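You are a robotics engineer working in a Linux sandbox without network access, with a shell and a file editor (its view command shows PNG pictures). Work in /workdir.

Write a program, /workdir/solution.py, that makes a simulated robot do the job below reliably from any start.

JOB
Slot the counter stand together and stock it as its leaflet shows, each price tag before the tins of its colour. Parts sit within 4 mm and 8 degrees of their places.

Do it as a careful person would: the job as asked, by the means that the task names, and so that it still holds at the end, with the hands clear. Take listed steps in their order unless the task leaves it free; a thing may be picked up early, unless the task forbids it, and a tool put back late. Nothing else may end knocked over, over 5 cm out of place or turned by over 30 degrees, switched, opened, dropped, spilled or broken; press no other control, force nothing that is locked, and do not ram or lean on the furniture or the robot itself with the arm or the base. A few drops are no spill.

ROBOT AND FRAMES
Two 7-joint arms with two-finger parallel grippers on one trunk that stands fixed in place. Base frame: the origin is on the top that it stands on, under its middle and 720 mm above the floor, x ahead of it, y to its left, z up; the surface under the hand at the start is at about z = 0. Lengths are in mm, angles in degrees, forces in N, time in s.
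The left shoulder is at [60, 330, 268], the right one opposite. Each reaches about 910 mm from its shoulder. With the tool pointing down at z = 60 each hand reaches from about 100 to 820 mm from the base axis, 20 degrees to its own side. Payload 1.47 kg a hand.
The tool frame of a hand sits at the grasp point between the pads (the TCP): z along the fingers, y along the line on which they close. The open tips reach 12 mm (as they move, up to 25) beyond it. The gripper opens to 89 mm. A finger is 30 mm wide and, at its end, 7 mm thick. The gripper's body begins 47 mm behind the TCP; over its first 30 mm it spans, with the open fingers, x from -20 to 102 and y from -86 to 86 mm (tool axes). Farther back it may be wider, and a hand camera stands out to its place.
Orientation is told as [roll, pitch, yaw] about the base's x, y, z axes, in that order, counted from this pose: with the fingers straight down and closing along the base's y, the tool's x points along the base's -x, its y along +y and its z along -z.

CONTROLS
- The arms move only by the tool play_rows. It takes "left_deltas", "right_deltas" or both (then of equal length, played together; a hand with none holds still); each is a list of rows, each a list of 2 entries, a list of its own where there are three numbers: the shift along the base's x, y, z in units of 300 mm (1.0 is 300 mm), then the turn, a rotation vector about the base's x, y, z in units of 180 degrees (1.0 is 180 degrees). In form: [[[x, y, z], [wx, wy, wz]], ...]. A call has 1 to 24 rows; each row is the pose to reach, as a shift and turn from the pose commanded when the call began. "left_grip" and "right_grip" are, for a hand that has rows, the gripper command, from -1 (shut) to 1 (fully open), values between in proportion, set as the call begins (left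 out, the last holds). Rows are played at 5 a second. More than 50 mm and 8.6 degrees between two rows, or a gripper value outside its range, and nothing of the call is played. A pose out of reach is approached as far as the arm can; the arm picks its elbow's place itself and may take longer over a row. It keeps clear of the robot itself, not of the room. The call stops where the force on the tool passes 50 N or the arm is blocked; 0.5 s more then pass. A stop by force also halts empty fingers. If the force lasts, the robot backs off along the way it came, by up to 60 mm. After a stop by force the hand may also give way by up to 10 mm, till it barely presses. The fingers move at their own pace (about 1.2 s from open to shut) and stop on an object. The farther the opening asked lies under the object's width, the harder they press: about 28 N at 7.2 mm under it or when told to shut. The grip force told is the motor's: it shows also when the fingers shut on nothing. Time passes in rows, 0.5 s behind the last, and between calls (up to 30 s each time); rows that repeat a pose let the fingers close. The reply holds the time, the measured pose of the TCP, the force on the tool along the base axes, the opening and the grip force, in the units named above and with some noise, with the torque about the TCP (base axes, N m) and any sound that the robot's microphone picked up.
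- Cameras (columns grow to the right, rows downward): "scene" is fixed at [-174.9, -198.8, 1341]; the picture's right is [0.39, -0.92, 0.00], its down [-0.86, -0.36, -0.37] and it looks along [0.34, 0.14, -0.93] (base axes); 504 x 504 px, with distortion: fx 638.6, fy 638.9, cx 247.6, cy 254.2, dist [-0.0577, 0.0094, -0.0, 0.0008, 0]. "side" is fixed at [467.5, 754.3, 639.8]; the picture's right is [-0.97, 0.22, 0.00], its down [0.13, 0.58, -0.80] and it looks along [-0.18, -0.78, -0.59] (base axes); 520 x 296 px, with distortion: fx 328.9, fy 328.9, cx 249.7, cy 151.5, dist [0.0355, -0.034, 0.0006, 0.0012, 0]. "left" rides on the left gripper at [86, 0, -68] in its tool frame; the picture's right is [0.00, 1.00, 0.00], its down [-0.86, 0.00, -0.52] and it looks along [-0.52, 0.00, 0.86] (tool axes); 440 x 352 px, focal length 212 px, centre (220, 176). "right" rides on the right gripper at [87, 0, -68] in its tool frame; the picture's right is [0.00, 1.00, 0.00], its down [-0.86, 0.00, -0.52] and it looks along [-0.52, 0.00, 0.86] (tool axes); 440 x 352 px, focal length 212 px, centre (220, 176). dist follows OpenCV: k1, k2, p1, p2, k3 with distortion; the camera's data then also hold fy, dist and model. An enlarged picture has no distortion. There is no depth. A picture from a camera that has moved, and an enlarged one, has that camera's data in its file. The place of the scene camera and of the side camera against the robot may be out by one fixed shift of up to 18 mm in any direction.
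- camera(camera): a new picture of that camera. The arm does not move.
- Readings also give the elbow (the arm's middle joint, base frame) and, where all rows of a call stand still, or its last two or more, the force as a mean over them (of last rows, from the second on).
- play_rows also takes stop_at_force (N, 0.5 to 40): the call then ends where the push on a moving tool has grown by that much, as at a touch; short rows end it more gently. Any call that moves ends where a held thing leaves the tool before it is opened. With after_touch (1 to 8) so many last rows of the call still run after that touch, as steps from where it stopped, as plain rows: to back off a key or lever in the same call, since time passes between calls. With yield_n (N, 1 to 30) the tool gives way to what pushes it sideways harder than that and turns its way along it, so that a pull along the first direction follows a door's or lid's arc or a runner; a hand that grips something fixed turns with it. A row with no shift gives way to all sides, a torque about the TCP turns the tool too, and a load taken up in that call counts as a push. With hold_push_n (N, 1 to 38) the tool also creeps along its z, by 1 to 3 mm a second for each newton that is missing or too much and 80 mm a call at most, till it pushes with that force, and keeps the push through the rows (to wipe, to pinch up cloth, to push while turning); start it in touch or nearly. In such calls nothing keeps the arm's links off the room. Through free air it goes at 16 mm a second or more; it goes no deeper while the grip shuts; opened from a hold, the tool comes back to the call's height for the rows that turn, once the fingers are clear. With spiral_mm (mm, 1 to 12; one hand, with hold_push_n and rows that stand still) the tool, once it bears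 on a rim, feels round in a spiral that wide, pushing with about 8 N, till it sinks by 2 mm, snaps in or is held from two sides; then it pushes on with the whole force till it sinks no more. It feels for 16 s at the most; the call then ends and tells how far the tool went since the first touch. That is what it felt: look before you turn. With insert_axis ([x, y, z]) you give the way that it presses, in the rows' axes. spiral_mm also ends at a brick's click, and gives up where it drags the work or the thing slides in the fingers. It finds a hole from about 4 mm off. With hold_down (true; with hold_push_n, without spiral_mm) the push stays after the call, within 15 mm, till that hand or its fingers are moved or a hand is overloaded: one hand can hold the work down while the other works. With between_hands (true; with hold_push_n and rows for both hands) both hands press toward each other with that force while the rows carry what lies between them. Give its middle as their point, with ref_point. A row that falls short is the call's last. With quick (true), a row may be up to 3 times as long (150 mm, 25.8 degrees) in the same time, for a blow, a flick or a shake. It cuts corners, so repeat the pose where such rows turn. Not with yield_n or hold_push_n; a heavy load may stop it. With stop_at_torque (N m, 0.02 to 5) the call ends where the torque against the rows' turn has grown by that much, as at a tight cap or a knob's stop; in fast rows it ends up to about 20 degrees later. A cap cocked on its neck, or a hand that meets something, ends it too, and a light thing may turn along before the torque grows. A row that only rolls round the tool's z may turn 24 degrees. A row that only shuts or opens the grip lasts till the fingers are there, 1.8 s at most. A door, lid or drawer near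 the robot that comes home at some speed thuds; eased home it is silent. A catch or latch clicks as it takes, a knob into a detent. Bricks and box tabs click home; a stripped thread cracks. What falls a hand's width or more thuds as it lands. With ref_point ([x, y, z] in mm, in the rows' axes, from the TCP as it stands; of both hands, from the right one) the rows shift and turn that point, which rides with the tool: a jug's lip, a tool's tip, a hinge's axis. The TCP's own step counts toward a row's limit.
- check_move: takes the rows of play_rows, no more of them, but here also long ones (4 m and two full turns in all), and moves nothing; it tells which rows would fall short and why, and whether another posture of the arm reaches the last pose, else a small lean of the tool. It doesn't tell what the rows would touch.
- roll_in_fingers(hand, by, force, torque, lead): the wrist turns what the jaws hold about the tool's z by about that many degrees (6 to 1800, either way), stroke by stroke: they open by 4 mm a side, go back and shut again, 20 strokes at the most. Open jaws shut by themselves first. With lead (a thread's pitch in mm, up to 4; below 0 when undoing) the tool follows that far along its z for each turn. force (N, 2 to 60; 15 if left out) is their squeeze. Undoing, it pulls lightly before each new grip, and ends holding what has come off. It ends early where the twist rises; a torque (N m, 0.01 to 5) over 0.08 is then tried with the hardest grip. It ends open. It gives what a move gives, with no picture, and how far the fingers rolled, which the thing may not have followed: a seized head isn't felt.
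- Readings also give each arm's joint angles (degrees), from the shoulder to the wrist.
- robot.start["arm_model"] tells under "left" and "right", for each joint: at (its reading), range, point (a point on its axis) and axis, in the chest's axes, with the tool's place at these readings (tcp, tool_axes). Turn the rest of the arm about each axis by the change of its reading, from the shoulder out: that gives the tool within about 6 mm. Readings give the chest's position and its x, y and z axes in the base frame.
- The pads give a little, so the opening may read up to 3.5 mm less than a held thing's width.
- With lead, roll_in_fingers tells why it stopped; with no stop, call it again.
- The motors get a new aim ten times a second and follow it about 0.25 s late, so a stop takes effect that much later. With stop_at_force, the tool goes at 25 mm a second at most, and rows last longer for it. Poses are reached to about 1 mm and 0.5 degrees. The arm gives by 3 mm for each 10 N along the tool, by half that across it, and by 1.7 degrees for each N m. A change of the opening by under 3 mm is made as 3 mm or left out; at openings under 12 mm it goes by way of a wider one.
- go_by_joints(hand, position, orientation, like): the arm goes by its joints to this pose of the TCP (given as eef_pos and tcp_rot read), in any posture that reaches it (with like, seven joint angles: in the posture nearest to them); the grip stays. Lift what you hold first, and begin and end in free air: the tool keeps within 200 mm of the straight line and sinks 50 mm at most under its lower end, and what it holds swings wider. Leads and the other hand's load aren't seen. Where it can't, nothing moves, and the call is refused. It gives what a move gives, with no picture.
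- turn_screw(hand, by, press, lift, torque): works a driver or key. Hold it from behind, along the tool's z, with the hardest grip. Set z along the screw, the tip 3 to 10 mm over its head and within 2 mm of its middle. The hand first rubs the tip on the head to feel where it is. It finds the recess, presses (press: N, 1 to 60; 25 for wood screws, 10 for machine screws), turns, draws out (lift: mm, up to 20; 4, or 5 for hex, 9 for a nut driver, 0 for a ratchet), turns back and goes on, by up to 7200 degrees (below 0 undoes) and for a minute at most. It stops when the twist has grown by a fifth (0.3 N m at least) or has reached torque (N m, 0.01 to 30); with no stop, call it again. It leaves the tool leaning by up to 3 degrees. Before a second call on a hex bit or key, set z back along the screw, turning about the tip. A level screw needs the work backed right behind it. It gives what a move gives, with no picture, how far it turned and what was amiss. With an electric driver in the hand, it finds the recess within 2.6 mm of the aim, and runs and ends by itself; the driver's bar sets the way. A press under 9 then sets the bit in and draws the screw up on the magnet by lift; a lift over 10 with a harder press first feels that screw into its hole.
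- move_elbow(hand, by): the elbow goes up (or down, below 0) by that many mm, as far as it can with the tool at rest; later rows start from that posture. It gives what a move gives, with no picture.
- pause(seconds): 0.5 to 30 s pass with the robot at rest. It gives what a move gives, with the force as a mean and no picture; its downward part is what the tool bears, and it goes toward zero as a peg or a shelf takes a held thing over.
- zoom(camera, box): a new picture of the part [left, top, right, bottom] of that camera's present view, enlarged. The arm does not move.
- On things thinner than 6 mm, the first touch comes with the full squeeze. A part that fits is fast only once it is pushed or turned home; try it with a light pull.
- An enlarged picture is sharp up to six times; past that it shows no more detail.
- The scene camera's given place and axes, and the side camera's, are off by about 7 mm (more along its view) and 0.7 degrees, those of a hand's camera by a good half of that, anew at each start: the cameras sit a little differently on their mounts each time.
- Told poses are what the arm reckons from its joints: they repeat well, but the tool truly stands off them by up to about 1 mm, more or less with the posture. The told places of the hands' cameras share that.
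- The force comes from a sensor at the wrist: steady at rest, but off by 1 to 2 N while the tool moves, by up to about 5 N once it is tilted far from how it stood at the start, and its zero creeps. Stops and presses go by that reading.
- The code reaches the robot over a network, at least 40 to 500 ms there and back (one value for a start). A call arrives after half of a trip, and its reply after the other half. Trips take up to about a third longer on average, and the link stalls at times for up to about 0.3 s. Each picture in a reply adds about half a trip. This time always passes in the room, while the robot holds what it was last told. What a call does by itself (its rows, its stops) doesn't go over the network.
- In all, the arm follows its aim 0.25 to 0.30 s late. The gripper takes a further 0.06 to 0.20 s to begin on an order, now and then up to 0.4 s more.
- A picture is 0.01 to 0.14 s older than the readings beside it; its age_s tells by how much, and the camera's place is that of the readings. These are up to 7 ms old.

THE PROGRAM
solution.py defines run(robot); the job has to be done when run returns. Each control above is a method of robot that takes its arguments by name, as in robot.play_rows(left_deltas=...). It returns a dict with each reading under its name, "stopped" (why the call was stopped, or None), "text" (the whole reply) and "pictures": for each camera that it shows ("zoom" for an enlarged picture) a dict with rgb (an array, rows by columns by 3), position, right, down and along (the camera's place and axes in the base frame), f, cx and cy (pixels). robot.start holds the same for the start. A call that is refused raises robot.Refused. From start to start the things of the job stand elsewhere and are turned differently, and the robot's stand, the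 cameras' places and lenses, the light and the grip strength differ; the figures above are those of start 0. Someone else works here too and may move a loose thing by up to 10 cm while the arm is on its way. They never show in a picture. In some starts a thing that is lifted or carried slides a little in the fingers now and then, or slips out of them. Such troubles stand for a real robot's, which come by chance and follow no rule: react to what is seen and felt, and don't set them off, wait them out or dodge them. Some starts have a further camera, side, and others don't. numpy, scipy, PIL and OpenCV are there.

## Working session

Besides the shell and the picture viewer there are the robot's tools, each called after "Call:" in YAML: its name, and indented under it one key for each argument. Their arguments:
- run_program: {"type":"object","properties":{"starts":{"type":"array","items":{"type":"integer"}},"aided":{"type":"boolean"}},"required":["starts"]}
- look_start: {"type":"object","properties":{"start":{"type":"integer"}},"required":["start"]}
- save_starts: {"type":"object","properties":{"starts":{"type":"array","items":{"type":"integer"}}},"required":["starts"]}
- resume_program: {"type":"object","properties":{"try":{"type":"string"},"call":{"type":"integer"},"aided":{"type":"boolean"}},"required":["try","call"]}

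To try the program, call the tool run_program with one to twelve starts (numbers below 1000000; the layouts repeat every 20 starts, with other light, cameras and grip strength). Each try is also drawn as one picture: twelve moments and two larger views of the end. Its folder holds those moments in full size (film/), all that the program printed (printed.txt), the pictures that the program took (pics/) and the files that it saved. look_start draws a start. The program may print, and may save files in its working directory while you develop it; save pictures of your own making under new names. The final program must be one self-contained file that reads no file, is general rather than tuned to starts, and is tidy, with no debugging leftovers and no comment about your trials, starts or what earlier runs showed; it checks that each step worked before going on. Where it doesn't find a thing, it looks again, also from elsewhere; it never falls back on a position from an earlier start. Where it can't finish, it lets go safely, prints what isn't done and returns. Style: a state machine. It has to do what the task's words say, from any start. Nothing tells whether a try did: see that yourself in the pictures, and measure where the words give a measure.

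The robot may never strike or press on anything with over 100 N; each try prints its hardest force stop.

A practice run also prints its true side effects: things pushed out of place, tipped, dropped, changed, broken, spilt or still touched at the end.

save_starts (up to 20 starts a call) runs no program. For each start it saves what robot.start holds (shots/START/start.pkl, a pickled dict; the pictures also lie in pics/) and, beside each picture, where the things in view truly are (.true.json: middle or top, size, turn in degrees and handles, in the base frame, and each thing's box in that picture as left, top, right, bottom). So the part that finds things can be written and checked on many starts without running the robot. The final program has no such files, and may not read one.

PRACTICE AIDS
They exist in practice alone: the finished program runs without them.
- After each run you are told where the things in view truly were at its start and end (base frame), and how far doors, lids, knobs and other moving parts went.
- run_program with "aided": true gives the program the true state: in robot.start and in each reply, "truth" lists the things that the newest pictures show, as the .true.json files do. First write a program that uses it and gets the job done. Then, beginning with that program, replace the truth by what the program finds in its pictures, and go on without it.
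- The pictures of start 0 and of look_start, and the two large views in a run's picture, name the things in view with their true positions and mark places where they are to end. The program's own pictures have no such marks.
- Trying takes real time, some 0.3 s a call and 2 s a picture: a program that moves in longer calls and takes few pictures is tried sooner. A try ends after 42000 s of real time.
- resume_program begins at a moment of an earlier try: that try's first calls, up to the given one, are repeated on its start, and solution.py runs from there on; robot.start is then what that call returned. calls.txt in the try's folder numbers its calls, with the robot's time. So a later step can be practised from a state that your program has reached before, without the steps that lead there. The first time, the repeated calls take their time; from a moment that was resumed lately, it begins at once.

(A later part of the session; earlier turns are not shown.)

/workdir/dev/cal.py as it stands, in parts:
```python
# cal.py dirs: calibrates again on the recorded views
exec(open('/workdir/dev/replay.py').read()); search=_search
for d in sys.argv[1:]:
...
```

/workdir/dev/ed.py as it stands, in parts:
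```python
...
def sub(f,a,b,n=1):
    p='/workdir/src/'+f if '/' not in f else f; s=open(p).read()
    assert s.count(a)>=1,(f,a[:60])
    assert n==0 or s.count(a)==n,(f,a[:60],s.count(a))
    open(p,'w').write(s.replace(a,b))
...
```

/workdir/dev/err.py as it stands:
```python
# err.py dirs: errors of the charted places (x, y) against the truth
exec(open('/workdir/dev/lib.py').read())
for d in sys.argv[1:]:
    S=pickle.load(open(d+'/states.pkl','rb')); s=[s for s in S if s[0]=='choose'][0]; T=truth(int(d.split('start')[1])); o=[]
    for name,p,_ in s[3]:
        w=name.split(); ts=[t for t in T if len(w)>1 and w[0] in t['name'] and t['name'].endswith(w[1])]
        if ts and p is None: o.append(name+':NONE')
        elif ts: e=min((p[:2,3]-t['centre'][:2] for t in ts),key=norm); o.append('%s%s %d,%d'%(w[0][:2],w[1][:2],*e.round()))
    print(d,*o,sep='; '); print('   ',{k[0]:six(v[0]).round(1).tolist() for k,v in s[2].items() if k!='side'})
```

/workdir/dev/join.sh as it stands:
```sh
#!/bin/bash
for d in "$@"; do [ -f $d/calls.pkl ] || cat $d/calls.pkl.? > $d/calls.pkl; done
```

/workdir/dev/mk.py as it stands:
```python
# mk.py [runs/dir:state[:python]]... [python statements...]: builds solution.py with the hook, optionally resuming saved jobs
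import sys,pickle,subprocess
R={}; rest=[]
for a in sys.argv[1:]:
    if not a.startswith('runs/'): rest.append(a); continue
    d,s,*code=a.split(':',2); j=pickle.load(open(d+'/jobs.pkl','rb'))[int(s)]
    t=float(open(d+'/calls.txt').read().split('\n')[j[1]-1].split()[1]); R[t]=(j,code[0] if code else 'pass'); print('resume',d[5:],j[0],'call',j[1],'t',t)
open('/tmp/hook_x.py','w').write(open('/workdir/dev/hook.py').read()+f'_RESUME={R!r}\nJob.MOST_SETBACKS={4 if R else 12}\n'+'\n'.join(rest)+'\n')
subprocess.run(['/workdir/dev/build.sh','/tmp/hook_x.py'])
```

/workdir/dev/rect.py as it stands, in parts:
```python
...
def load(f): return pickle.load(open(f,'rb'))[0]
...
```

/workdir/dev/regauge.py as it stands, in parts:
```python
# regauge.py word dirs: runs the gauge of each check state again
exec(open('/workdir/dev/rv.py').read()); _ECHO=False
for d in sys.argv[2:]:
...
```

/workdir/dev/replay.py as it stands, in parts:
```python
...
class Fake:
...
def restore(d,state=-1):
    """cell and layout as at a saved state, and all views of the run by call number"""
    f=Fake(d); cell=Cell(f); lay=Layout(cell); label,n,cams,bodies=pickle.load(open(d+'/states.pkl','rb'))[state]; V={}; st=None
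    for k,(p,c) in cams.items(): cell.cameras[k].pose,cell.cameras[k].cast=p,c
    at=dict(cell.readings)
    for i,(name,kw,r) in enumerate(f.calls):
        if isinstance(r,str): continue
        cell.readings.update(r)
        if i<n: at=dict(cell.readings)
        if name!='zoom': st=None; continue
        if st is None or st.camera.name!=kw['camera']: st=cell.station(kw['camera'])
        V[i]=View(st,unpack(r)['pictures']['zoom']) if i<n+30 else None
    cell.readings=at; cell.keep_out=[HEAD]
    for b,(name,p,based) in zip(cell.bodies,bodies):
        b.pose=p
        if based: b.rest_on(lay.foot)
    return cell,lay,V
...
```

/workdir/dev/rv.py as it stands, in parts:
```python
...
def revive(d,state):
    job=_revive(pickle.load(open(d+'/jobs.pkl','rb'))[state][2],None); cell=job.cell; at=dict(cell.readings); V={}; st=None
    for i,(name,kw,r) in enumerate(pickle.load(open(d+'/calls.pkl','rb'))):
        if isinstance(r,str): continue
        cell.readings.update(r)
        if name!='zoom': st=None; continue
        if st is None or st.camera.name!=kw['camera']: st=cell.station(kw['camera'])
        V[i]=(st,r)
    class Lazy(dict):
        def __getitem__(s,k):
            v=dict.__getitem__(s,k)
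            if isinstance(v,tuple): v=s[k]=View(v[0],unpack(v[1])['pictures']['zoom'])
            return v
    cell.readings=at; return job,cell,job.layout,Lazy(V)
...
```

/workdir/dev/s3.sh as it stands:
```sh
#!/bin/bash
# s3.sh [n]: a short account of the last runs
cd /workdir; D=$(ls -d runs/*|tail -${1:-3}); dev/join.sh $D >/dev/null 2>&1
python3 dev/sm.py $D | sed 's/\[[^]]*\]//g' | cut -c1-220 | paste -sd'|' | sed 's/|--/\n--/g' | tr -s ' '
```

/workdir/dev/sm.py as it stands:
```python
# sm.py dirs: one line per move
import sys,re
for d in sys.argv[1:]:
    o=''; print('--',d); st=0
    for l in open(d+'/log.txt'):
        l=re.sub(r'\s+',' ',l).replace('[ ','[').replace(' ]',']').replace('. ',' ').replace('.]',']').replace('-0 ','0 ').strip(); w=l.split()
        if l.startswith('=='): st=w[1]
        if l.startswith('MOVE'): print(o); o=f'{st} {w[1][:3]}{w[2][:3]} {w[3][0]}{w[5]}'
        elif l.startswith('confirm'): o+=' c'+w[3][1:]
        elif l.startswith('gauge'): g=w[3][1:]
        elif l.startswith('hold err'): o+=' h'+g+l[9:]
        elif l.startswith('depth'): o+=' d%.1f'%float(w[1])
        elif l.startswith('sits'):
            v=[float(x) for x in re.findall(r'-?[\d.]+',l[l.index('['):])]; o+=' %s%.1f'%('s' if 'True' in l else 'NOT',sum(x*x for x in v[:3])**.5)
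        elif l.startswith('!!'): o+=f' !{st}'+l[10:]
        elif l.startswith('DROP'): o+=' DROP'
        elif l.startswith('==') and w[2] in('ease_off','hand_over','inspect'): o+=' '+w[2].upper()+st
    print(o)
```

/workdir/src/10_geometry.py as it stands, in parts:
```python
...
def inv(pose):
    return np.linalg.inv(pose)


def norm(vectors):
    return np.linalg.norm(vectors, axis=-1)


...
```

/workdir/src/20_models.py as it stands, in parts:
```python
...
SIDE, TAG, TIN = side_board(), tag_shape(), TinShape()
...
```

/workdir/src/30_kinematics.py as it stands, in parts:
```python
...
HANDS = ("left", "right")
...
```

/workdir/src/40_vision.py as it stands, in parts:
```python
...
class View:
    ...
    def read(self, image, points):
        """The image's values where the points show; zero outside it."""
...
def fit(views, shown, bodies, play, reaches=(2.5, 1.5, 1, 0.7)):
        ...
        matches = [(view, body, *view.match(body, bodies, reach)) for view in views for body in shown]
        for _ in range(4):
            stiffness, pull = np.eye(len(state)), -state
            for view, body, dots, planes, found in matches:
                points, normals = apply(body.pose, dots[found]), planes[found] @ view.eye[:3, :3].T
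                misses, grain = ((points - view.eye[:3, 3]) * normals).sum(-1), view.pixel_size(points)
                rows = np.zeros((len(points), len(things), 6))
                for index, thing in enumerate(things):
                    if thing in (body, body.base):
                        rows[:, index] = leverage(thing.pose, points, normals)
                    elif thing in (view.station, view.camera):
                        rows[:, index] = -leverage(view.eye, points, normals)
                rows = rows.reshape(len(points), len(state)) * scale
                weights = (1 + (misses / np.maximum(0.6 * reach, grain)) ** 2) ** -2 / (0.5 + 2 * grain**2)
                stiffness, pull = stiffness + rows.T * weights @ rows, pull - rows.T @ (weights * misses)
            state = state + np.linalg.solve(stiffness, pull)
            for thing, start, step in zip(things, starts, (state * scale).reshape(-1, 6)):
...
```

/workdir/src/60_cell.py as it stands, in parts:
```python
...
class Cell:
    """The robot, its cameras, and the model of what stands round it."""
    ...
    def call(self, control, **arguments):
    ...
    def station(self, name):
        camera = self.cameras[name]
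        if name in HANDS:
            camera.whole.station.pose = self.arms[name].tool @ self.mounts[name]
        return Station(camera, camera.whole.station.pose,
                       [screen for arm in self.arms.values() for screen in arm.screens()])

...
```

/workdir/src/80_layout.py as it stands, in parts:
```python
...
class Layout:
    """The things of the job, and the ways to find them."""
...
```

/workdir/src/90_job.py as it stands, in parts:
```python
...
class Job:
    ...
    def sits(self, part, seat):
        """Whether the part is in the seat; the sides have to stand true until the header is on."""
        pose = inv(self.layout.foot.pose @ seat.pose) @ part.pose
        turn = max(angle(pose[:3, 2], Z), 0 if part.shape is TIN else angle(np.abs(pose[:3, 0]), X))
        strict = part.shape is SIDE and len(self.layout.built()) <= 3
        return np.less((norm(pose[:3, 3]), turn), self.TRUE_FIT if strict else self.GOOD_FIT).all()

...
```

```bash
cd /workdir; cat > /tmp/e.py <<'E'
exec(open('/workdir/dev/ed.py').read())
sub('60_cell.py','''        camera = self.cameras[name]
        if name in HANDS:
''','''        """Where the camera stands, once the arms have come to rest."""
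        camera = self.cameras[name]
        self.call("pause", seconds=1.3)
        if name in HANDS:
''',1)
sub('40_vision.py','''if thing in (body, body.base):''','''if thing is (body if body in play else body.base):''',1)
sub('90_job.py','''        """Whether the part is in the seat; the sides have to stand true until the header is on."""
        pose = inv(self.layout.foot.pose @ seat.pose) @ part.pose
''','''        """Whether the part is in the seat; the sides have to stand true until the header is on."""
        pose = inv(self.layout.foot.pose @ seat.pose) @ part.pose
        shift = norm(pose[:3, 3] * (1 if part.shape is TAG else 0.7, 0.7, 1))  # slots and rings leave little play
''',1)
sub('90_job.py','''np.less((norm(pose[:3, 3]), turn), self.TRUE_FIT''','''np.less((shift, turn), self.TRUE_FIT''',1)
E
cat dev/ed.py; python3 /tmp/e.py; python3 - <<'E'
s=open('/workdir/dev/rv.py').read()
s=s.replace("cell=job.cell; at=","cell=job.cell; cell.call=lambda *a,**k:None; at=")
open('/workdir/dev/rv.py','w').write(s)
s=open('/workdir/dev/replay.py').read()
s=s.replace("f=Fake(d); cell=Cell(f); lay=Layout(cell); label","f=Fake(d); cell=Cell(f); cell.call=lambda *a,**k:None; lay=Layout(cell); label")
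open('/workdir/dev/replay.py','w').write(s)
E
grep -n "station(" src/*.py | cut -c1-150; python3 dev/mk.py
```

```text
import sys
def sub(f,a,b,n=1):
    p='/workdir/src/'+f if '/' not in f else f; s=open(p).read()
    assert s.count(a)>=1,(f,a[:60])
    assert n==0 or s.count(a)==n,(f,a[:60],s.count(a))
    open(p,'w').write(s.replace(a,b))
def between(f,a,b,new):
    p='/workdir/src/'+f if '/' not in f else f; s=open(p).read(); assert s.count(a)==1,(f,a,s.count(a)); i=s.index(a); j=s.index(b,i+len(a)) if b else len(s)
    open(p,'w').write(s[:i]+new+s[j:])
src/60_cell.py:38:    def station(self, name):
src/60_cell.py:110:                return self.station(arm.hand)
src/60_cell.py:115:                    return self.station(arm.hand)
src/80_layout.py:107:        self.overview = self.cell.shoot(self.cell.station("scene"), grid(*self.AREA.T, [0]))
src/80_layout.py:129:        sightings = self.sight_foot(self.cell.station("scene"))
src/90_job.py:103:            return self.cell.station("scene")
src/90_job.py:108:        views = cell.shoot(cell.station(self.move.arm.hand), part.corners, 1)
src/90_job.py:117:        if not self.layout.audit(self.cell.shoot(self.cell.station(move.arm.hand))):
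src/90_job.py:189:        views = [view for hand in HANDS for view in cell.shoot(cell.station(hand), part.corners, 1)]
src/90_job.py:206:        views, ways = cell.shoot(cell.station(arm.hand), points, 1), move.seat.watched_from(self.layout.foot)
src/90_job.py:216:            self.layout.follow_foot(self.cell.shoot(self.cell.station(arm.hand)))
2671 solution.py
```

Call:
run_program:
  starts: [88,89,90]

```text
start 88: the program ran to its end; ended at 2251 s after 1161 calls; force stops 0; side effects: none; picture: runs/039_start88/film.png
truly, at the start (base frame, mm): stand foot middle [306.0, -96.0, 27.0], turned -98.0 degrees; sloping side board middle [315.0, 190.0, 65.0], turned -90.0 degrees; sloping side board middle [359.0, 190.0, 65.0], turned -90.0 degrees; low front board middle [227.0, 190.0, 28.0], turned -90.0 degrees; middle board middle [271.0, 190.0, 32.0], turned -90.0 degrees; header board middle [403.0, 190.0, 86.0], turned -90.0 degrees; strawberry price tag middle [203.0, -442.0, 24.0], turned 114.0 degrees; strawberry wafer tin middle [287.0, -380.0, 52.0], turned -90.0 degrees; strawberry wafer tin middle [362.0, -456.0, 52.0], turned -90.0 degrees; pandan price tag middle [211.0, -256.0, 19.0], turned -6.0 degrees; pandan wafer tin middle [287.0, -456.0, 52.0], turned -90.0 degrees; pandan wafer tin middle [362.0, -304.0, 52.0], turned -90.0 degrees; vanilla price tag middle [220.0, -380.0, 26.0], turned -90.0 degrees; vanilla wafer tin middle [287.0, -304.0, 52.0], turned -90.0 degrees; vanilla wafer tin middle [362.0, -380.0, 52.0], turned -90.0 degrees; counter stand leaflet middle [565.0, 73.0, 133.0], turned -92.0 degrees
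truly, at the end (base frame, mm): stand foot middle [306.0, -96.0, 27.0], turned -98.0 degrees; sloping side board middle [320.0, 7.0, 69.0], turned -8.0 degrees; sloping side board middle [291.0, -200.0, 69.0], turned -8.0 degrees; low front board middle [240.0, -87.0, 48.0], turned -98.0 degrees; middle board middle [306.0, -97.0, 74.0], turned -98.0 degrees; header board middle [371.0, -106.0, 138.0], turned -98.0 degrees; strawberry price tag middle [249.0, -25.0, 60.0], turned -98.0 degrees; strawberry wafer tin middle [282.0, -30.0, 60.0], turned -98.0 degrees; strawberry wafer tin middle [348.0, -40.0, 93.0], turned -116.0 degrees; pandan price tag middle [240.0, -87.0, 60.0], turned -98.0 degrees; pandan wafer tin middle [339.0, -101.0, 93.0], turned -97.0 degrees; pandan wafer tin middle [273.0, -91.0, 60.0], turned -98.0 degrees; vanilla price tag middle [232.0, -147.0, 60.0], turned 82.0 degrees; vanilla wafer tin middle [330.0, -163.0, 93.0], turned -98.0 degrees; vanilla wafer tin middle [265.0, -152.0, 60.0], turned -117.0 degrees; left full carton flap middle [234.0, -805.0, 402.0], turned to 243.0 degrees (shut 0.0, open 190.0)
truly, parts that move: left full carton flap turns from 0 (shut) to 190 (open) degrees: 243 at the start, 243 to 243 on the way, 243 at the end
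Setback: the fingers missed the side board.
Setback: the fingers missed the side board.
The stand is built and stocked.

start 89: the program ran to its end; ended at 2116 s after 1204 calls; force stops 0; side effects: none; picture: runs/039_start89/film.png
truly, at the start (base frame, mm): stand foot middle [255.0, 4.0, 27.0], turned 78.0 degrees; sloping side board middle [319.0, 323.0, 65.0], turned -90.0 degrees; sloping side board middle [363.0, 323.0, 65.0], turned -90.0 degrees; low front board middle [231.0, 322.0, 28.0], turned -90.0 degrees; middle board middle [275.0, 322.0, 32.0], turned -90.0 degrees; header board middle [407.0, 323.0, 86.0], turned -90.0 degrees; strawberry wafer tin middle [287.0, -280.0, 52.0], turned -90.0 degrees; strawberry wafer tin middle [362.0, -356.0, 52.0], turned -90.0 degrees; pandan price tag middle [220.0, -204.0, 26.0], turned -90.0 degrees; pandan wafer tin middle [287.0, -356.0, 52.0], turned -90.0 degrees; pandan wafer tin middle [362.0, -204.0, 52.0], turned -90.0 degrees; vanilla price tag middle [220.0, -280.0, 26.0], turned -90.0 degrees; vanilla wafer tin middle [287.0, -204.0, 52.0], turned -90.0 degrees; vanilla wafer tin middle [362.0, -280.0, 52.0], turned -90.0 degrees; strawberry wafer multipack middle [501.0, -406.0, 257.0], turned 87.0 degrees; pandan wafer multipack middle [501.0, -408.0, 169.0], turned 87.0 degrees
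truly, at the end (base frame, mm): stand foot middle [261.0, 21.0, 27.0], turned 78.0 degrees; sloping side board middle [240.0, -80.0, 69.0], turned 168.0 degrees; sloping side board middle [283.0, 125.0, 69.0], turned 168.0 degrees; low front board middle [326.0, 8.0, 48.0], turned 78.0 degrees; middle board middle [262.0, 22.0, 74.0], turned 78.0 degrees; header board middle [198.0, 37.0, 138.0], turned 78.0 degrees; strawberry price tag middle [314.0, -51.0, 60.0], turned 78.0 degrees; strawberry wafer tin middle [216.0, -32.0, 93.0], turned 96.0 degrees; strawberry wafer tin middle [281.0, -45.0, 60.0], turned 114.0 degrees; pandan price tag middle [326.0, 6.0, 60.0], turned 78.0 degrees; pandan wafer tin middle [229.0, 29.0, 93.0], turned 97.0 degrees; pandan wafer tin middle [294.0, 15.0, 60.0], turned 96.0 degrees; vanilla price tag middle [340.0, 70.0, 60.0], turned -102.0 degrees; vanilla wafer tin middle [242.0, 89.0, 93.0], turned 84.0 degrees; vanilla wafer tin middle [307.0, 74.0, 60.0], turned 79.0 degrees; strawberry wafer multipack middle [500.0, -405.0, 257.0], turned 87.0 degrees
truly, parts that move: barcode reader clear key slides from 0 (shut) to 2 (open) mm: -0 at the start, -0 to -0 on the way, -0 at the end; barcode reader power key slides from 0 (shut) to 2 (open) mm: -0 at the start, -0 to -0 on the way, -0 at the end; cardboard liner flap turns from 0 (shut) to 93 (open) degrees: 93 at the start, 93 to 93 on the way, 93 at the end
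Setback: the fingers missed the side board.
Setback: the front board has slid too far in the fingers.
Setback: the front board has slid too far in the fingers.
Setback: the front board has slid too far in the fingers.
Setback: the left hand met something.
Setback: go_by_joints was refused: it found no way there; nothing moved.
The stand is built and stocked.

start 90: the program ran to its end; ended at 2188 s after 1125 calls; force stops 0; side effects: none; picture: runs/039_start90/film.png
truly, at the start (base frame, mm): stand foot middle [352.0, 2.0, 27.0], turned -180.0 degrees; sloping side board middle [315.0, 290.0, 65.0], turned -90.0 degrees; sloping side board middle [359.0, 290.0, 65.0], turned -90.0 degrees; low front board middle [227.0, 290.0, 28.0], turned -90.0 degrees; middle board middle [271.0, 290.0, 32.0], turned -90.0 degrees; header board middle [403.0, 290.0, 86.0], turned -90.0 degrees; strawberry price tag middle [204.0, -291.0, 18.0], turned 91.0 degrees; strawberry wafer tin middle [287.0, -280.0, 52.0], turned -90.0 degrees; strawberry wafer tin middle [362.0, -356.0, 52.0], turned -90.0 degrees; pandan price tag middle [306.0, -137.0, 5.0], turned 174.0 degrees; pandan wafer tin middle [287.0, -356.0, 52.0], turned -90.0 degrees; pandan wafer tin middle [362.0, -204.0, 52.0], turned -90.0 degrees; vanilla price tag middle [238.0, -292.0, 18.0], turned 91.0 degrees; vanilla wafer tin middle [287.0, -204.0, 52.0], turned -90.0 degrees; vanilla wafer tin middle [362.0, -280.0, 52.0], turned -90.0 degrees; strawberry wafer multipack middle [501.0, -406.0, 257.0], turned 87.0 degrees
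truly, at the end (base frame, mm): stand foot middle [352.0, 2.0, 27.0], turned -180.0 degrees; sloping side board middle [456.0, 3.0, 69.0], turned -89.0 degrees; sloping side board middle [246.0, 2.0, 69.0], turned -90.0 degrees; low front board middle [351.0, 68.0, 48.0], turned -180.0 degrees; middle board middle [351.0, 2.0, 74.0], turned -180.0 degrees; header board middle [351.0, -64.0, 138.0], turned -180.0 degrees; strawberry price tag middle [415.0, 69.0, 60.0], turned -180.0 degrees; strawberry wafer tin middle [413.0, -31.0, 93.0], turned -179.0 degrees; strawberry wafer tin middle [413.0, 36.0, 60.0], turned -144.0 degrees; pandan price tag middle [351.0, 68.0, 60.0], turned -180.0 degrees; pandan wafer tin middle [351.0, -31.0, 93.0], turned 144.0 degrees; pandan wafer tin middle [352.0, 36.0, 60.0], turned -161.0 degrees; vanilla price tag middle [290.0, 68.0, 60.0], turned 0.0 degrees; vanilla wafer tin middle [290.0, -31.0, 93.0], turned -178.0 degrees; vanilla wafer tin middle [290.0, 35.0, 60.0], turned -162.0 degrees; left full carton flap middle [234.0, -705.0, 402.0], turned to 243.0 degrees (shut 0.0, open 190.0)
truly, parts that move: cardboard liner flap turns from 0 (shut) to 93 (open) degrees: 93 at the start, 93 to 93 on the way, 93 at the end; left full carton flap turns from 0 (shut) to 190 (open) degrees: 243 at the start, 243 to 243 on the way, 243 at the end
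Setback: go_by_joints was refused: it found no way there; nothing moved.
The stand is built and stocked.
```

```bash
cd /workdir; dev/s3.sh
```

```text
-- runs/039_start88| c.54 c.57 c.60 c.62 c.71 c.46|3 sidboa l28 c.70 h.67 d0.1 s0.4|12 heaboa l76 c.58 d0.3 c.51|19 sidboa l51 c.38 !21 the fingers missed the side board INSPECT23 s0.4|24 heaboa l76 c.52 d0.3 c.54|31 sidboa r51 c.38 !33 the fingers missed the side board INSPECT35 s0.2|36 sidboa l96 c.63 h.74 d0.5 s1.4|45 heaboa l25 c.36 h.58 d-0.2 s1.0|54 midboa l29 c.26|56 midboa r36 c.65 h.64 EASE_OFF62 h.68 d0.1 s0.4|68 froboa r28 c.27|70 froboa r72 c.64 h.60 d0.9 s0.7 c.70|79 pantin r53 c.65 d-0.7 c.64 c.69|86 strtag r99 c.66 h.66 d0.1 s0.8 c.72|95 pantag l72 c.84 h.68 d-0.1 s0.5|104 vantag r67 c.70 h.58 d0.2 s0.6|113 strtin r68 c.67 h.65 d0.8 s1.0|122 pantin r88 c.68 h.46 d-0.1 s0.5|131 vantin l78 c.57 h.50 d0.3 s1.0|140 strtin r56 c.70 h.62 d-0.4 s0.5|149 pantin l81 c.70 h.67 d-0.3 s0.7|158 vantin r90 c.63 h.64 d-0.1 s0.8 INSPECT168 s1.0 s0.9 s1.0 s0.7 s0.3 s0.9 s0.6 s0.7 s1.5 s0.7 s1.0 s0.5 s0.5 s0.7
-- runs/039_start89| c.59 c.67 c.58 c.64 c.70 c.52|3 sidboa l28 c.70 h.67 d0.7 s0.5|12 heaboa l76 c.51 d2.5 c.48|19 sidboa l51 c.42 !21 the fingers missed the side board INSPECT23 s0.5|24 sidboa r82 c.59 h.62 d3.3 EASE_OFF31 h.76 d1.3 NOT5.7|37 sidboa l28|39 sidboa l28 c.76 h.64 d4.1 EASE_OFF45 h.64 d-0.3 s0.3|51 heaboa l25 c.49 h.63 d0.8 s1.9|60 midboa r49 c.62 h.53 d-8.4 EASE_OFF67 h.66 d-4.5 NOT22.7|73 midboa r37 c.52 h.44 h.67 d-0.4 s0.9|84 froboa r67 c.72|86 froboa l59 c.46 !90 the front board has slid too far in the fingers !93 the front board has slid too far in the fingers !96 the front board has slid too far in the fingers d0.8 c.53 INSPECT102 s1.7 s1.1 s1.4 s0.6|103 froboa r64 c.72|105 froboa l58 c.45|107 froboa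 l63 c.54 !109 the left hand met something INSPECT111 s1.4 s1.1 s1.5 s0.9|112 froboa r68 c.69|114 froboa r69 c.71 h.62 d1.2 s1.2|123 strtag r63 c.80 h.63 d0.3 s1.5|132 vantin l34 c.71 d0.7 c.67|139 pantag l30 c.81 h.72 d1.1 s1.6|148 vantag r69 c.75 h.59 d0.6 s1.6|157 strtin l66 c.75 h.53 d0.6 s0.5|166 pantin l83 c.75 h.52 d0.5 s0.4|175 vantin l85 c.54 h.57 d0.9 s0.2|184 strtin r72 c.80 h.65 d0.1 s0.5|193 pantin l91 c.78 h.49 d0.1 s0.4|202 vantin l93 c.71 !205 go_by_joints was refused: it found no way there; nothing moved h.56 d0.6 s1.0 INSPECT214 s1.6 s1.3 s1.5 s1.0 s1.0 s1.9 s1.8 s1.9 s0.5 s0.3 s0.2 s0.8 s0.3 s0.8
-- runs/039_start90| c.66 c.66 c.69 c.62 c.65 c.53|3 sidboa l28 c.66 h.66 d-0.8 s0.5|12 heaboa l76 c.49 d-0.1 c.45|19 sidboa l51 c.65 h.73 d1.1 s0.6|28 heaboa l25 c.50 h.59 d0.1 s0.7|37 midboa r36 c.60 h.64 d-0.4 s1.7|46 froboa r64 c.65 h.65 d0.6 s1.0 c.87|55 strtin r38 c.77 d-0.2 c.77 c.88|62 strtag l62 c.78 d-0.4 c.76 c.78|69 strtag l29 c.77 h.72 d0.3 s1.0 c.77|78 vantin r40 c.59 d0.1 c.62 c.77|85 pantag l145 c.78 d0.1 c.78 c.77|92 pantag r107 c.86 !95 go_by_joints was refused: it found no way there; nothing moved d0.6 c.80 c.72|101 pantag r29 c.77 h.73 d0.5 s1.0 c.78|110 pantin r44 c.73 d-0.1 c.70 c.78|117 vantag l66 c.62 d-0.8 c.61 c.65|124 vantag r30 c.67 h.71 d1.3 s1.2|133 strtin r65 c.71 h.51 d-0.1 s1.0|142 pantin r73 c.72 h.53 d0.5 s0.8|151 vantin l76 c.51 h.45 d-1.3 s1.9|160 strtin r76 c.84 h.64 d-0.0 s0.9|169 pantin r87 c.77 h.60 d0.0 s0.9|178 vantin r86 c.80 h.63 d1.1 s0.8 INSPECT188 s1.7 s0.8 s1.6 s0.5 s1.2 s2.2 s0.7 s1.6 s0.7 s0.4 s1.4 s1.0 s2.0 s1.2
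```

```bash
cd /workdir; cat dev/raw.sh; dev/raw.sh runs/039_start88 18 39 | cut -c1-200 | head -60; python3 dev/err.py runs/039_start8* | cut -c1-400
```

```text
#!/bin/bash
# raw.sh dir from to: all notes but zooms and joint moves
awk "/^== $2 /,/^== $3 /" $1/log.txt | grep -v 'zoom\|^search' | grep -v '^# [0-9]* go_b.*\] *\(OFF [0-9]*\)\? *$' | sed 's/\[ */[/g; s/ *\]/]/g; s/\. / /g; s/\.\]/]/g; s/stopped in row.*the for.*/STOP/; s/ t [0-9.]*//; s/\(gap [0-9.]*\) \[[^]]*\]/\1/; s/ play//' | tr -s ' ' | cut -c1-${4:-150}
== 18 check header board
 confirm header board 0.51 [0.5 -1.6 0.2 -1.5 -0.3 0.3] [97 50 23]
# 169 l [402.2 296.7 216.4] [0 -0.1 -89.9] F [0 -0.2 0.2] gap 13.00 
== 19 choose 
MOVE side board left cost 51 [358.9 189.3 65 0 0 -90] -> side board grip [56 0 40.1 0 0 -180]
== 20 reach side board
 confirm side board 0.38 [-3.3 0.4 -1 0.7 -0.1 -0] [65 57 56]
== 21 grasp side board
# 176 l [359 136.3 149.5] [0.1 0 90.1] F [0 -0.4 -0.1] gap 13.00 
# 177 l [359.8 136.2 104.3] [0.1 0 90.1] F [0.1 -0.1 0.1] gap 13.00 
# 178 l [359.7 136.2 104.3] [0.1 0 90.1] F [0 -0.1 0.2] gap 0.00 
# 179 l [359.7 136.3 104.3] [0.1 0 90.1] F [0 0 0.4] gap 13.00 
!! SETBACK the fingers missed the side board
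== 22 recover side board
# 180 l [359.8 136.2 184.8] [0.1 0 90.1] F [0 -0.3 0] gap 13.00 
== 23 inspect 
 gauge side board 0.63 4
sits side board True [0.1 -0.4 0.1 0.5 0.1 -0.1]
== 24 choose 
 follow board rack 0.32 [-4.1 0.8 -0 0 0 0.5] [30 60 89]
MOVE header board left cost 76 [401.4 296.6 85.9 -1.6 -0.2 -89.7] -> [400.9 356.8 85.9 -1.6 -0.2 -89.7] grip [0 0 64.6 0 0 -180]
== 25 reach header board
 confirm header board 0.52 [-0.8 -0.6 0.1 0.3 -0 -0] [99 48 26]
== 26 grasp header board
# 247 l [400.6 297 195.9] [0 -0.1 90.1] F [0.5 -0.6 0.1] gap 13.00 
# 248 l [400.5 297.1 150.6] [0.1 -0.1 90.1] F [0.2 -0.7 0.4] gap 13.00 
# 249 l [401 297.1 150.7] [-0.3 -0.1 90.3] F [1.3 -0.7 0.3] gap 5.00 
== 27 slide header board
# 250 l [400.8 296.9 152.2] [-0.1 -0.1 90.3] F [1 -0.8 -0.6] gap 5.00 
# 251 l [400.8 357.3 152.2] [0.1 0.3 90.3] F [0 -2 -0.2] gap 5.00 
== 28 set_down header board
# 252 l [401.2 356.7 150.8] [0.1 -0.1 90.4] F [0.1 -1.2 0.3] gap 5.00 STOP
depth 0.30
== 29 release header board
# 253 l [400.8 356.9 150.7] [0.1 -0.1 90.4] F [0.2 -0.1 0.2] gap 13.00 
# 254 l [400.4 357.2 196] [0.1 -0.1 90.4] F [0.1 -0.6 0] gap 13.00 
== 30 check header board
 confirm header board 0.54 [-1.1 1.5 -0.7 -0.3 -0.1 0.3] [68 73 36]
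# 257 l [399.9 357.4 216.1] [0.1 -0.1 90.4] F [0.2 -0.3 -0.1] gap 13.00 
== 31 choose 
MOVE side board right cost 51 [359.4 248.6 64.6 0.1 -0 -89.4] -> side board grip [56 0 40.1 0 0 -180]
== 32 reach side board
# 258 r [194.6 -423.7 503.6] [-0.1 0 136.3] F [0.1 0.1 0] gap 13.30 
 confirm side board 0.38 [-2.4 -2.2 0.2 -0.6 -0.2 0.5] [60 63 58]
== 33 grasp side board
# 278 r [358.1 194.8 149.8] [-0.3 0.1 91.3] F [0.5 0.5 0.1] gap 13.30 
# 279 r [357.8 194.8 104.2] [-0.2 0.1 91.2] F [0 0.3 0] gap 13.30 
# 280 r [357.6 195 104.6] [0 0.1 91.3] F [0.1 0.2 -0.1] gap 0.00 
# 281 r [357.5 195.1 104.6] [0 0.1 91.3] F [0.4 0.4 -0.2] gap 13.00 
!! SETBACK the fingers missed the side board
== 34 recover side board
# 282 r [357 194.8 184.6] [0 0 91.3] F [0.1 0.3 -0.2] gap 13.00 
== 35 inspect 
 gauge side board 0.72 6
sits side board True [0 -0.2 -0 0.5 0 -0.1]
== 36 choose 
 follow board rack 0.21 [-5.1 -0.9 0 0 0 -0.4] [22 70 86]
MOVE side board left cost 96 [356.8 306.8 65.1 0 -0 -89.3] -> side board grip [83.6 0 41.8 -0 -20 180]
== 37 reach side board
 confirm side board 0.63 [-0.9 -0.1 -0.5 0.2 0.1 -0.1] [98 69 35]
runs/039_start88; stfo -1,0; hebo 0,-1; sibo 0,-1; sibo 0,-1; mibo 0,-1; frbo 0,-1; stti 0,0; pati 1,0; vati 0,0; stti 1,0; pati 0,0; vati 1,0; stta 0,-1; pata 0,0; vata 0,0
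    {'s': [-10.0, 15.5, 8.3, -0.0, 0.3, 0.6], 'r': [-2.7, -4.8, 5.3, -0.2, 0.2, -0.1], 'l': [2.0, -1.4, 6.7, 0.3, -0.1, 0.1]}
runs/039_start89; stfo 0,0; hebo 0,0; sibo 0,-1; sibo 0,0; mibo 0,0; frbo 0,0; stti 0,0; pati 0,0; vati 0,0; stti 0,0; pati 0,0; vati 0,0; stta 0,0; pata 0,0; vata 0,0
    {'s': [-10.7, 0.9, 2.1, -0.5, 0.3, 0.2], 'r': [-0.4, 2.1, 0.3, -0.2, 0.2, 0.1], 'l': [-0.1, -2.8, 1.9, 0.0, 0.1, 0.1]}
```

```bash
cd /workdir; dev/raw.sh runs/039_start88 12 18 | cut -c1-200 | head -40;  grep -n "board rack\|search side\|search middle\|search front" runs/039_start88/log.txt | cut -c1-150 | tail -22; python3 - <<'E'
import pickle,numpy as np
for d in ('039_start88','039_start89'):
  S=pickle.load(open(f'runs/{d}/states.pkl','rb')); last=None
  for i,(l,n,c,B) in enumerate(S[:120]):
    r=[tuple(np.round(p[:2,3]/3).astype(int)*3) for nm,p,b in B if nm in('board rack','stand foot') and p is not None]
    if r!=last: print(d[-2:],i,l,[tuple(map(int,x)) for x in r]); last=r
E
```

```text
== 12 choose 
MOVE header board left cost 76 [403 189.4 85.6 -0.1 0 -90] -> [403.1 297.1 85.8 -0.1 0 -90] grip [0 0 64.6 0 0 0]
== 13 reach header board
 confirm header board 0.58 [-0.7 -1.1 0.3 -1.1 0.3 -0.1] [91 64 23]
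== 14 grasp header board
# 159 l [402 190 195.4] [0.1 0.3 -90.1] F [-0.1 -0.2 0.2] gap 13.00 
# 160 l [401.9 189.8 150.5] [0 -0.2 -90.1] F [-0.1 -0.3 -0.1] gap 13.00 
# 161 l [401.9 189.9 150.5] [0.1 -0.2 -90.1] F [0.2 -0.5 0.2] gap 4.70 
== 15 slide header board
# 162 l [401.8 189.9 152.1] [0.1 -0.1 -90] F [0.4 -0.1 -1.1] gap 4.70 
# 163 l [403.1 297.3 152.6] [0 -0.4 -89.9] F [0 -1.4 -0.9] gap 5.00 
== 16 set_down header board
# 164 l [403.1 296.7 150.6] [0 -0.1 -89.9] F [-0.3 -1.7 0.7] gap 5.00 STOP
depth 0.27
== 17 release header board
# 165 l [403.2 296.8 150.5] [-0.1 -0.1 -89.9] F [0 -0.3 0.3] gap 13.00 
# 166 l [402.9 296.7 196.3] [0 -0.1 -89.9] F [0.1 -0.3 -0.1] gap 13.00 
== 18 check header board
303:  follow board rack 0.32 [-4.1  0.8 -0.   0.   0.   0.5] [30 60 89]
304:search board rack 8 merit 0.66 [315.  248.    0.    0.    0.  -89.5] [87.5 75.5 75.5] cpu 4.51
305:search side board 8 merit 0.30 [370.1 198.8  62.7   8.3   6.2 -84. ] [ 30.7  60.8 108.7] cpu 3.61
306:search side board 8 merit 0.60 [359.4 248.6  64.6   0.1  -0.  -89.4] [ 94.2  81.7 130.9] cpu 5.01
307:search side board 8 merit 0.07 [389.1 158.3   2.2 -88.2  -0.4  -0.1] [84.3  2.8 57.2] cpu 4.09
308:search side board 8 merit 0.55 [359.5 248.6  64.2   0.1   0.1 -89.4] [ 94.3  80.9 130.9] cpu 11.64
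309:search side board 8 merit 0.55 [359.5 248.6  64.2   0.1   0.1 -89.4] [ 94.3  80.9 130.9] cpu 11.04
423:  follow board rack 0.21 [-5.1 -0.9  0.   0.   0.  -0.4] [22 70 86]
424:search board rack 8 merit 0.65 [312.7 307.    0.    0.    0.  -89.1] [95.2 82.6 87.6] cpu 4.12
425:search side board 8 merit 0.47 [357.  274.3  57.3  -0.1  -4.5 -89.2] [ 74.   62.7 128.7] cpu 2.69
426:search side board 8 merit 0.59 [356.8 306.8  65.1   0.   -0.  -89.3] [ 96.3  68.9 131.8] cpu 4.04
427:search side board 8 merit 0.04 [367.1 181.8   0.4  89.7   1.8 -90.1] [48.3  2.7 65.9] cpu 3.50
428:search side board 8 merit 0.60 [356.8 313.6  57.8   0.2  -2.7 -89.3] [ 94.2  71.2 124.4] cpu 10.27
429:search side board 8 merit 0.55 [356.7 310.7  75.  180.    2.1 -89.3] [ 89.4  61.6 129.4] cpu 10.50
564:  follow board rack 0.74 [ 0.3  0.4  0.   0.   0.  -0.1] [ 91  90 119]
565:search board rack 8 merit 0.74 [313.1 306.7   0.    0.    0.  -89.2] [ 92.5  91.  119.5] cpu 4.52
566:search middle board 8 merit 0.38 [269.8 214.8  30.3  -1.5  -0.1 -89.1] [ 48.1  51.1 128.8] cpu 3.70
567:search middle board 8 merit 0.77 [269.  305.1  30.2  -0.2  -0.  -89.1] [ 98.8  85.9 103.8] cpu 4.54
654:  follow board rack 0.66 [-0.4 -0.3  0.   0.   0.   0. ] [84 86 81]
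655:search board rack 8 merit 0.67 [327.7 307.2   0.    0.    0.  -89.1] [83.2 87.  73.4] cpu 3.80
656:search front board 8 merit 0.36 [226.3 205.8  28.3  -0.8  -0.1 -89.1] [57.1 54.  96.7] cpu 3.01
657:search front board 8 merit 0.69 [224.9 304.6  28.1  -0.1  -0.  -89. ] [99.7 84.1 70.2] cpu 3.43
88 0 draw_in []
88 2 chart [(306, -96)]
88 3 choose [(306, -96), (315, 189)]
88 25 reach [(306, -96), (315, 249)]
88 37 reach [(306, -96), (312, 306)]
89 0 draw_in []
89 2 chart [(255, 3)]
89 3 choose [(255, 3), (318, 321)]
89 25 reach [(255, 3), (321, 375)]
89 40 reach [(255, 3), (318, 375)]
89 47 lower [(258, 3), (318, 375)]
89 65 lower [(258, 6), (318, 375)]
89 69 lower [(258, 3), (318, 375)]
89 73 choose [(258, 6), (318, 375)]
89 78 carry [(261, 18), (318, 375)]
89 80 lower [(261, 21), (318, 375)]
89 113 reach [(261, 21), (321, 375)]
```

View /workdir/runs/039_start88/film.png

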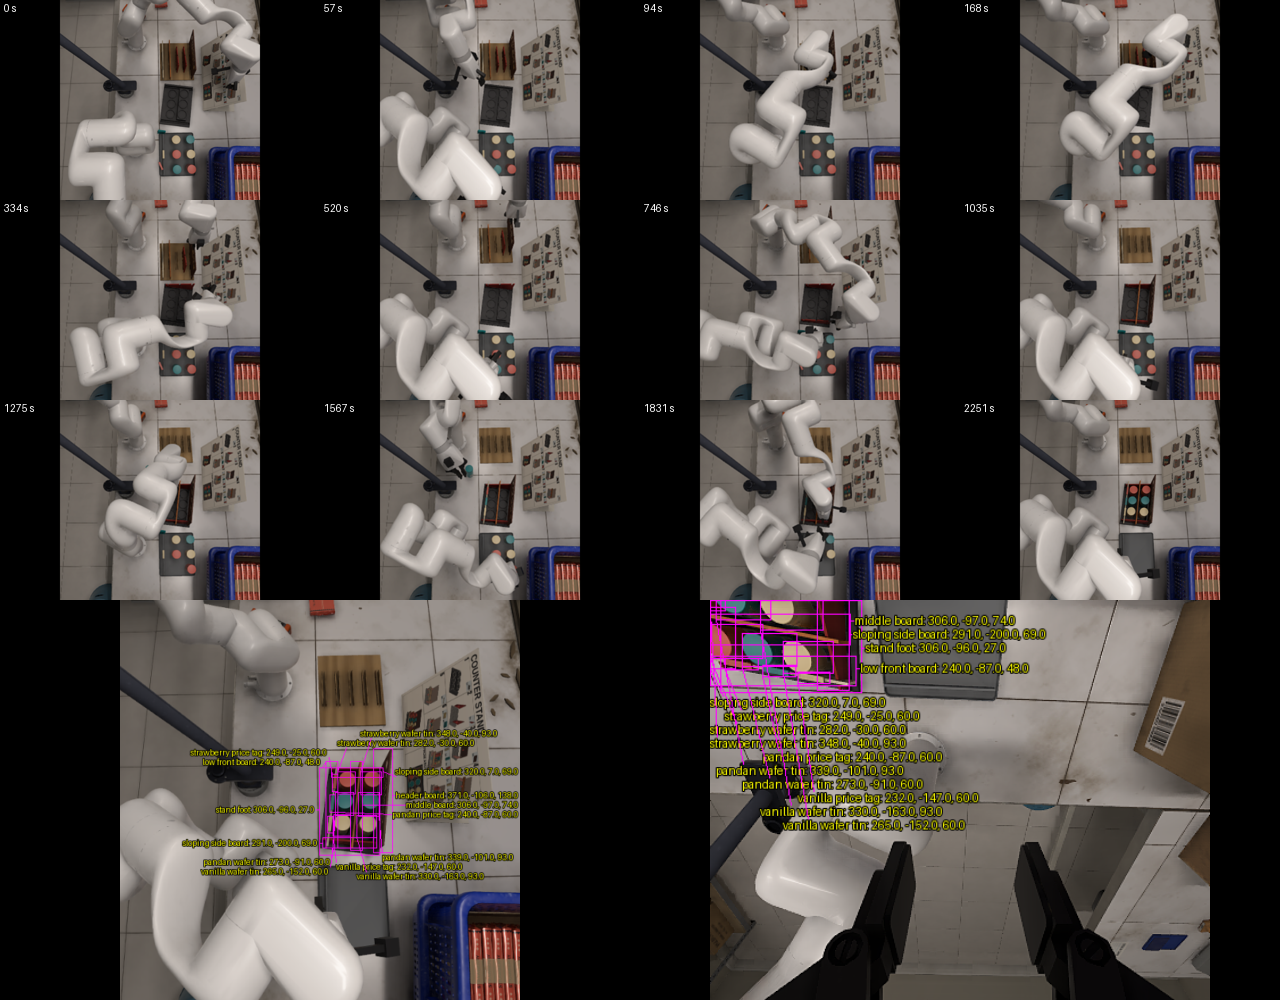

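```bash
cd /workdir; dev/raw.sh runs/039_start89 60 112 | grep -v '^== .*\(release\|carry\|reach\|recover\)' | cut -c1-120 | head -130
```

```text
== 60 choose 
MOVE middle board right cost 49 [274.7 322 31.4 -0.1 -0 -89.6] -> middle board grip [2.5 0 27.9 0 -10 -180]
 confirm middle board 0.62 [-1.9 0.9 -0.2 -1 0 0.7] [91 72 35]
== 62 grasp middle board
# 418 r [275.8 321.6 105] [0.2 -9.9 90.9] F [0.2 0.3 -1] gap 12.90 
# 419 r [275.4 321.2 58.6] [0.3 -9.8 90.9] F [0.2 0.5 -0.8] gap 12.90 
# 420 r [275.7 321.5 59.6] [-0.3 -9.9 91] F [0.4 0.9 0.6] gap 4.80 
# 421 r [275.5 320.8 89.2] [-0.2 -9.8 91] F [0.4 0.4 -1.2] gap 4.80 
# 422 r [275.3 320.7 113.6] [-0.2 -9.7 91] F [0.2 0.5 -1.7] gap 4.80 
== 64 aim middle board
# 428 r [257.9 7.2 155.3] [0 -9.8 -103] F [0.1 0.5 -0.4] gap 4.80 
 gauge middle board 0.53 2
hold err [-0.6 0.1 0.2 -0 -0.2 -0.1]
== 65 lower middle board
# 436 r [257.9 8.1 149.8] [0.1 -10.3 -102.5] F [0 0.5 -0.4] gap 4.80 
# 437 r [258.6 9 118.6] [0.1 -11 -102.7] F [-0.6 2.1 4.9] gap 5.30 
== 66 press middle board
# 438 r [258.6 9.4 93.4] [0.2 -11 -102.6] F [0 1.5 4.9] gap 4.80 
depth -8.44
== 67 ease_off middle board
# 439 r [258.9 8.6 100.7] [0.1 -10.4 -102.7] F [-0.7 0.8 -3.8] gap 4.80 
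== 68 aim middle board
 gauge middle board 0.66 2
hold err [-49 0.3 13.4 -0.1 14.4 -0.2]
== 69 lower middle board
# 445 r [268.2 47.3 114.2] [0.1 3.2 -102.4] F [-0.7 -5 1.6] gap 5.30 
== 70 press middle board
# 446 r [268.8 48.9 95.3] [0.2 3.4 -102.6] F [-3.2 -6.9 11.5] gap 5.30 
# 447 r [268.8 48 95.3] [0.1 3.4 -102.6] F [-2.5 -2 -1.5] gap 4.80 
depth -4.48
# 448 r [269.6 49 96.3] [0.1 3.4 -102.6] F [-0.2 0.1 -0.6] gap 12.90 
# 449 r [269.1 48.5 141.3] [0.1 3.5 -102.6] F [-0.2 0.4 -0.5] gap 12.90 
== 72 check middle board
 gauge middle board 0.44 2
sits middle board False [-22.3 -1 -4.2 0.8 1.1 -0.5]
# 455 r [269.4 48.4 221.8] [0.1 3.5 -102.6] F [-0.1 0.4 -0.7] gap 12.90 
== 73 choose 
MOVE middle board right cost 37 [254.3 -14.3 69.8 0.7 1.3 77] -> middle board grip [0 0 17.6 0 0 -180]
 confirm middle board 0.52 [3.3 0.2 0.5 0.3 -0.2 -0] [95 53 34]
== 75 grasp middle board
# 461 r [255 -11.1 133.1] [0 -0.2 -102.9] F [0 0.4 -0.5] gap 12.90 
# 462 r [255.1 -11.2 87.8] [0 -0.2 -102.9] F [0 0.4 -0.5] gap 12.90 
# 463 r [255.2 -11.2 87.8] [0 -0.2 -102.8] F [0.6 0.1 -0.5] gap 4.80 
# 464 r [255 -10.9 117.7] [0 -0.2 -102.9] F [0 0.3 -0.7] gap 4.80 
# 465 r [254.5 -11.5 157.9] [0 -0.1 -102.9] F [0 0.3 -0.7] gap 4.80 
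== 77 aim middle board
hold err [0 0 0 0 0 0]
== 79 aim middle board
# 472 r [261 20.7 144.4] [0 -0.2 -102.5] F [-0.1 0.4 -0.7] gap 4.80 
 gauge middle board 0.67 2
hold err [9.5 0.1 12.2 0.1 9.2 -0.1]
== 80 lower middle board
# 477 r [259 11 124.5] [0.3 9.2 -101.8] F [0 0 -1] gap 4.80 
# 478 r [259.5 11.9 92.4] [0.4 9.2 -101.9] F [-0.1 2.2 1.6] gap 4.80 
== 81 press middle board
# 479 r [259.3 11.8 77.1] [0.3 9.3 -101.8] F [-0.2 0.3 0.5] gap 4.80 STOP
depth -0.42
# 480 r [259 11 78] [0.4 9.3 -101.8] F [1.4 0.9 1.5] gap 12.90 
# 481 r [258.7 11 122.3] [0.4 9.3 -101.8] F [0 0.2 -0.7] gap 12.90 
== 83 check middle board
 gauge middle board 0.62 2
sits middle board True [0.7 -0.3 -0.5 0.3 -0.2 0]
# 486 r [257.7 9.8 222.3] [0.4 9.3 -101.8] F [0.1 0.3 -0.9] gap 12.90 
== 84 choose 
MOVE front board right cost 67 [231.2 372.4 28.5 -0.1 -0.1 -88.8] -> front board grip [15 0 28.1 0 0 0]
 confirm front board 0.72 [-44.7 -0.5 -0.1 -1.1 0.1 -0.1] [98 85 27]
== 86 choose 
MOVE front board left cost 59 [229.8 417.1 28.3 -1.2 0.1 -88.9] -> front board grip [-46.8 0 16.5 0 -10 0]
 confirm front board 0.46 [-1.7 0.4 -0.1 1 -0.2 0] [70 59 45]
== 88 grasp front board
# 504 l [229.2 465.6 90.2] [0 -9.9 -88.6] F [1.4 0.5 -0.7] gap 12.90 
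# 505 l [229.4 465.6 45] [0 -9.9 -88.7] F [1.5 0.3 -0.7] gap 12.90 
# 506 l [229.3 465.6 44.9] [0 -9.8 -88.7] F [1.6 0.2 -0.5] gap 4.80 
# 507 l [229.5 465.3 74.7] [0 -9.8 -88.7] F [1.6 0.3 -1.1] gap 4.80 
# 508 l [229 465.4 99.9] [0 -9.8 -88.7] F [1.3 0.4 -1.4] gap 4.80 
== 90 aim front board
# 513 l [315.7 -39.4 113.4] [-0.1 -9.8 77.7] F [1.3 -0.3 -0.9] gap 4.80 
 gauge front board 0.57 2
!! SETBACK the front board has slid too far in the fingers
# 524 l [315.8 -39.1 133.3] [-0.1 -9.8 77.7] F [1.2 -0.2 -1.3] gap 4.80 
== 93 aim front board
# 528 l [306.2 -84.4 113.4] [0.3 -9.4 77.8] F [1.1 -0.3 -0.9] gap 4.80 
 gauge front board 0.59 2
!! SETBACK the front board has slid too far in the fingers
# 533 l [306.4 -84.3 133.9] [0.3 -9.3 77.8] F [1 -0.3 -1.3] gap 4.80 
== 96 aim front board
# 537 l [306.5 -83.7 113.3] [0.4 -9.8 77.8] F [1 -0.3 -1] gap 4.80 
 gauge front board 0.58 2
!! SETBACK the front board has slid too far in the fingers
# 543 l [306.4 -84.4 133.6] [0.4 -9.7 77.8] F [1.2 -0.4 -1.2] gap 4.80 
== 99 set_down front board
# 552 l [228.9 464.6 53.9] [0.8 -9.7 -88.8] F [1.6 0.3 -0.6] gap 4.80 
# 553 l [229.4 464.5 45.2] [0.8 -9.8 -88.9] F [1.1 0.1 0.7] gap 4.80 STOP
depth 0.82
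# 554 l [229.4 464.5 45.1] [0.8 -9.8 -88.9] F [1.4 0.1 -0.3] gap 12.90 
# 555 l [229.2 464.8 90.3] [0.8 -9.7 -88.9] F [1.3 0.1 -0.6] gap 12.90 
== 101 check front board
 confirm front board 0.53 [-2.1 0.2 0.6 -0.6 0.1 0] [92 61 51]
# 558 l [228.5 465.1 109.8] [0.8 -9.8 -88.9] F [1.5 0.1 -0.5] gap 12.90 
== 102 inspect 
 gauge side board 0.72 8
sits side board True [-0.7 -1.5 0.1 0.3 0.1 -0.5]
 gauge side board 0.69 8
sits side board True [-0.3 -1.1 0 0.8 -0.1 -0.2]
 gauge header board 0.60 8
sits header board True [1.2 -0.6 0.4 0.2 -0.2 -0.1]
 gauge middle board 0.64 8
sits middle board True [0.2 -0.5 -0.2 -0.4 -0.1 0.1]
== 103 choose 
MOVE front board right cost 64 [231.3 374.5 28.6 -0.6 0.1 -89] -> front board grip [15 0 28.1 0 0 0]
 confirm front board 0.72 [-43.4 -0 0.2 -0.5 0.1 -0.1] [98 83 28]
== 105 choose 
MOVE front board left cost 58 [230.5 417.9 28.8 -1.1 0.2 -89] -> front board grip [-45.6 0 9.7 0 10 -180]
 confirm front board 0.45 [5.1 -5 -0.3 -0.4 0.3 0.2] [62 55 31]
== 107 choose 
MOVE front board left cost 63 [225.5 412.7 28.6 -1.5 0.4 -88.8] -> front board grip [-48.7 0 12.4 0 20 180]
 confirm front board 0.54 [5.1 -0 -0.4 1.1 -0.1 -0.3] [62 72 37]
== 109 grasp front board
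# 642 l [224.7 456.6 85.9] [0.3 20 90.9] F [1.9 0.9 -0.6] gap 12.90 
# 643 l [224.8 455.8 75] [0.3 20 91] F [1.7 0.7 -0.6] gap 12.90 STOP
!! SETBACK the left hand met something
# 644 l [224.6 456 115.3] [0.2 19.9 91] F [2 0.9 -0.7] gap 12.90 
== 111 inspect 
 gauge side board 0.73 8
sits side board True [-0.6 -1.3 -0 0.5 0.1 -0.4]
 gauge side board 0.70 8
sits side board True [-0.1 -1.1 0.2 0.7 -0.2 -0.2]
 gauge header board 0.66 8
sits header board True [1.2 -0.5 0.8 0.3 -0.1 -0.1]
 gauge middle board 0.67 8
```

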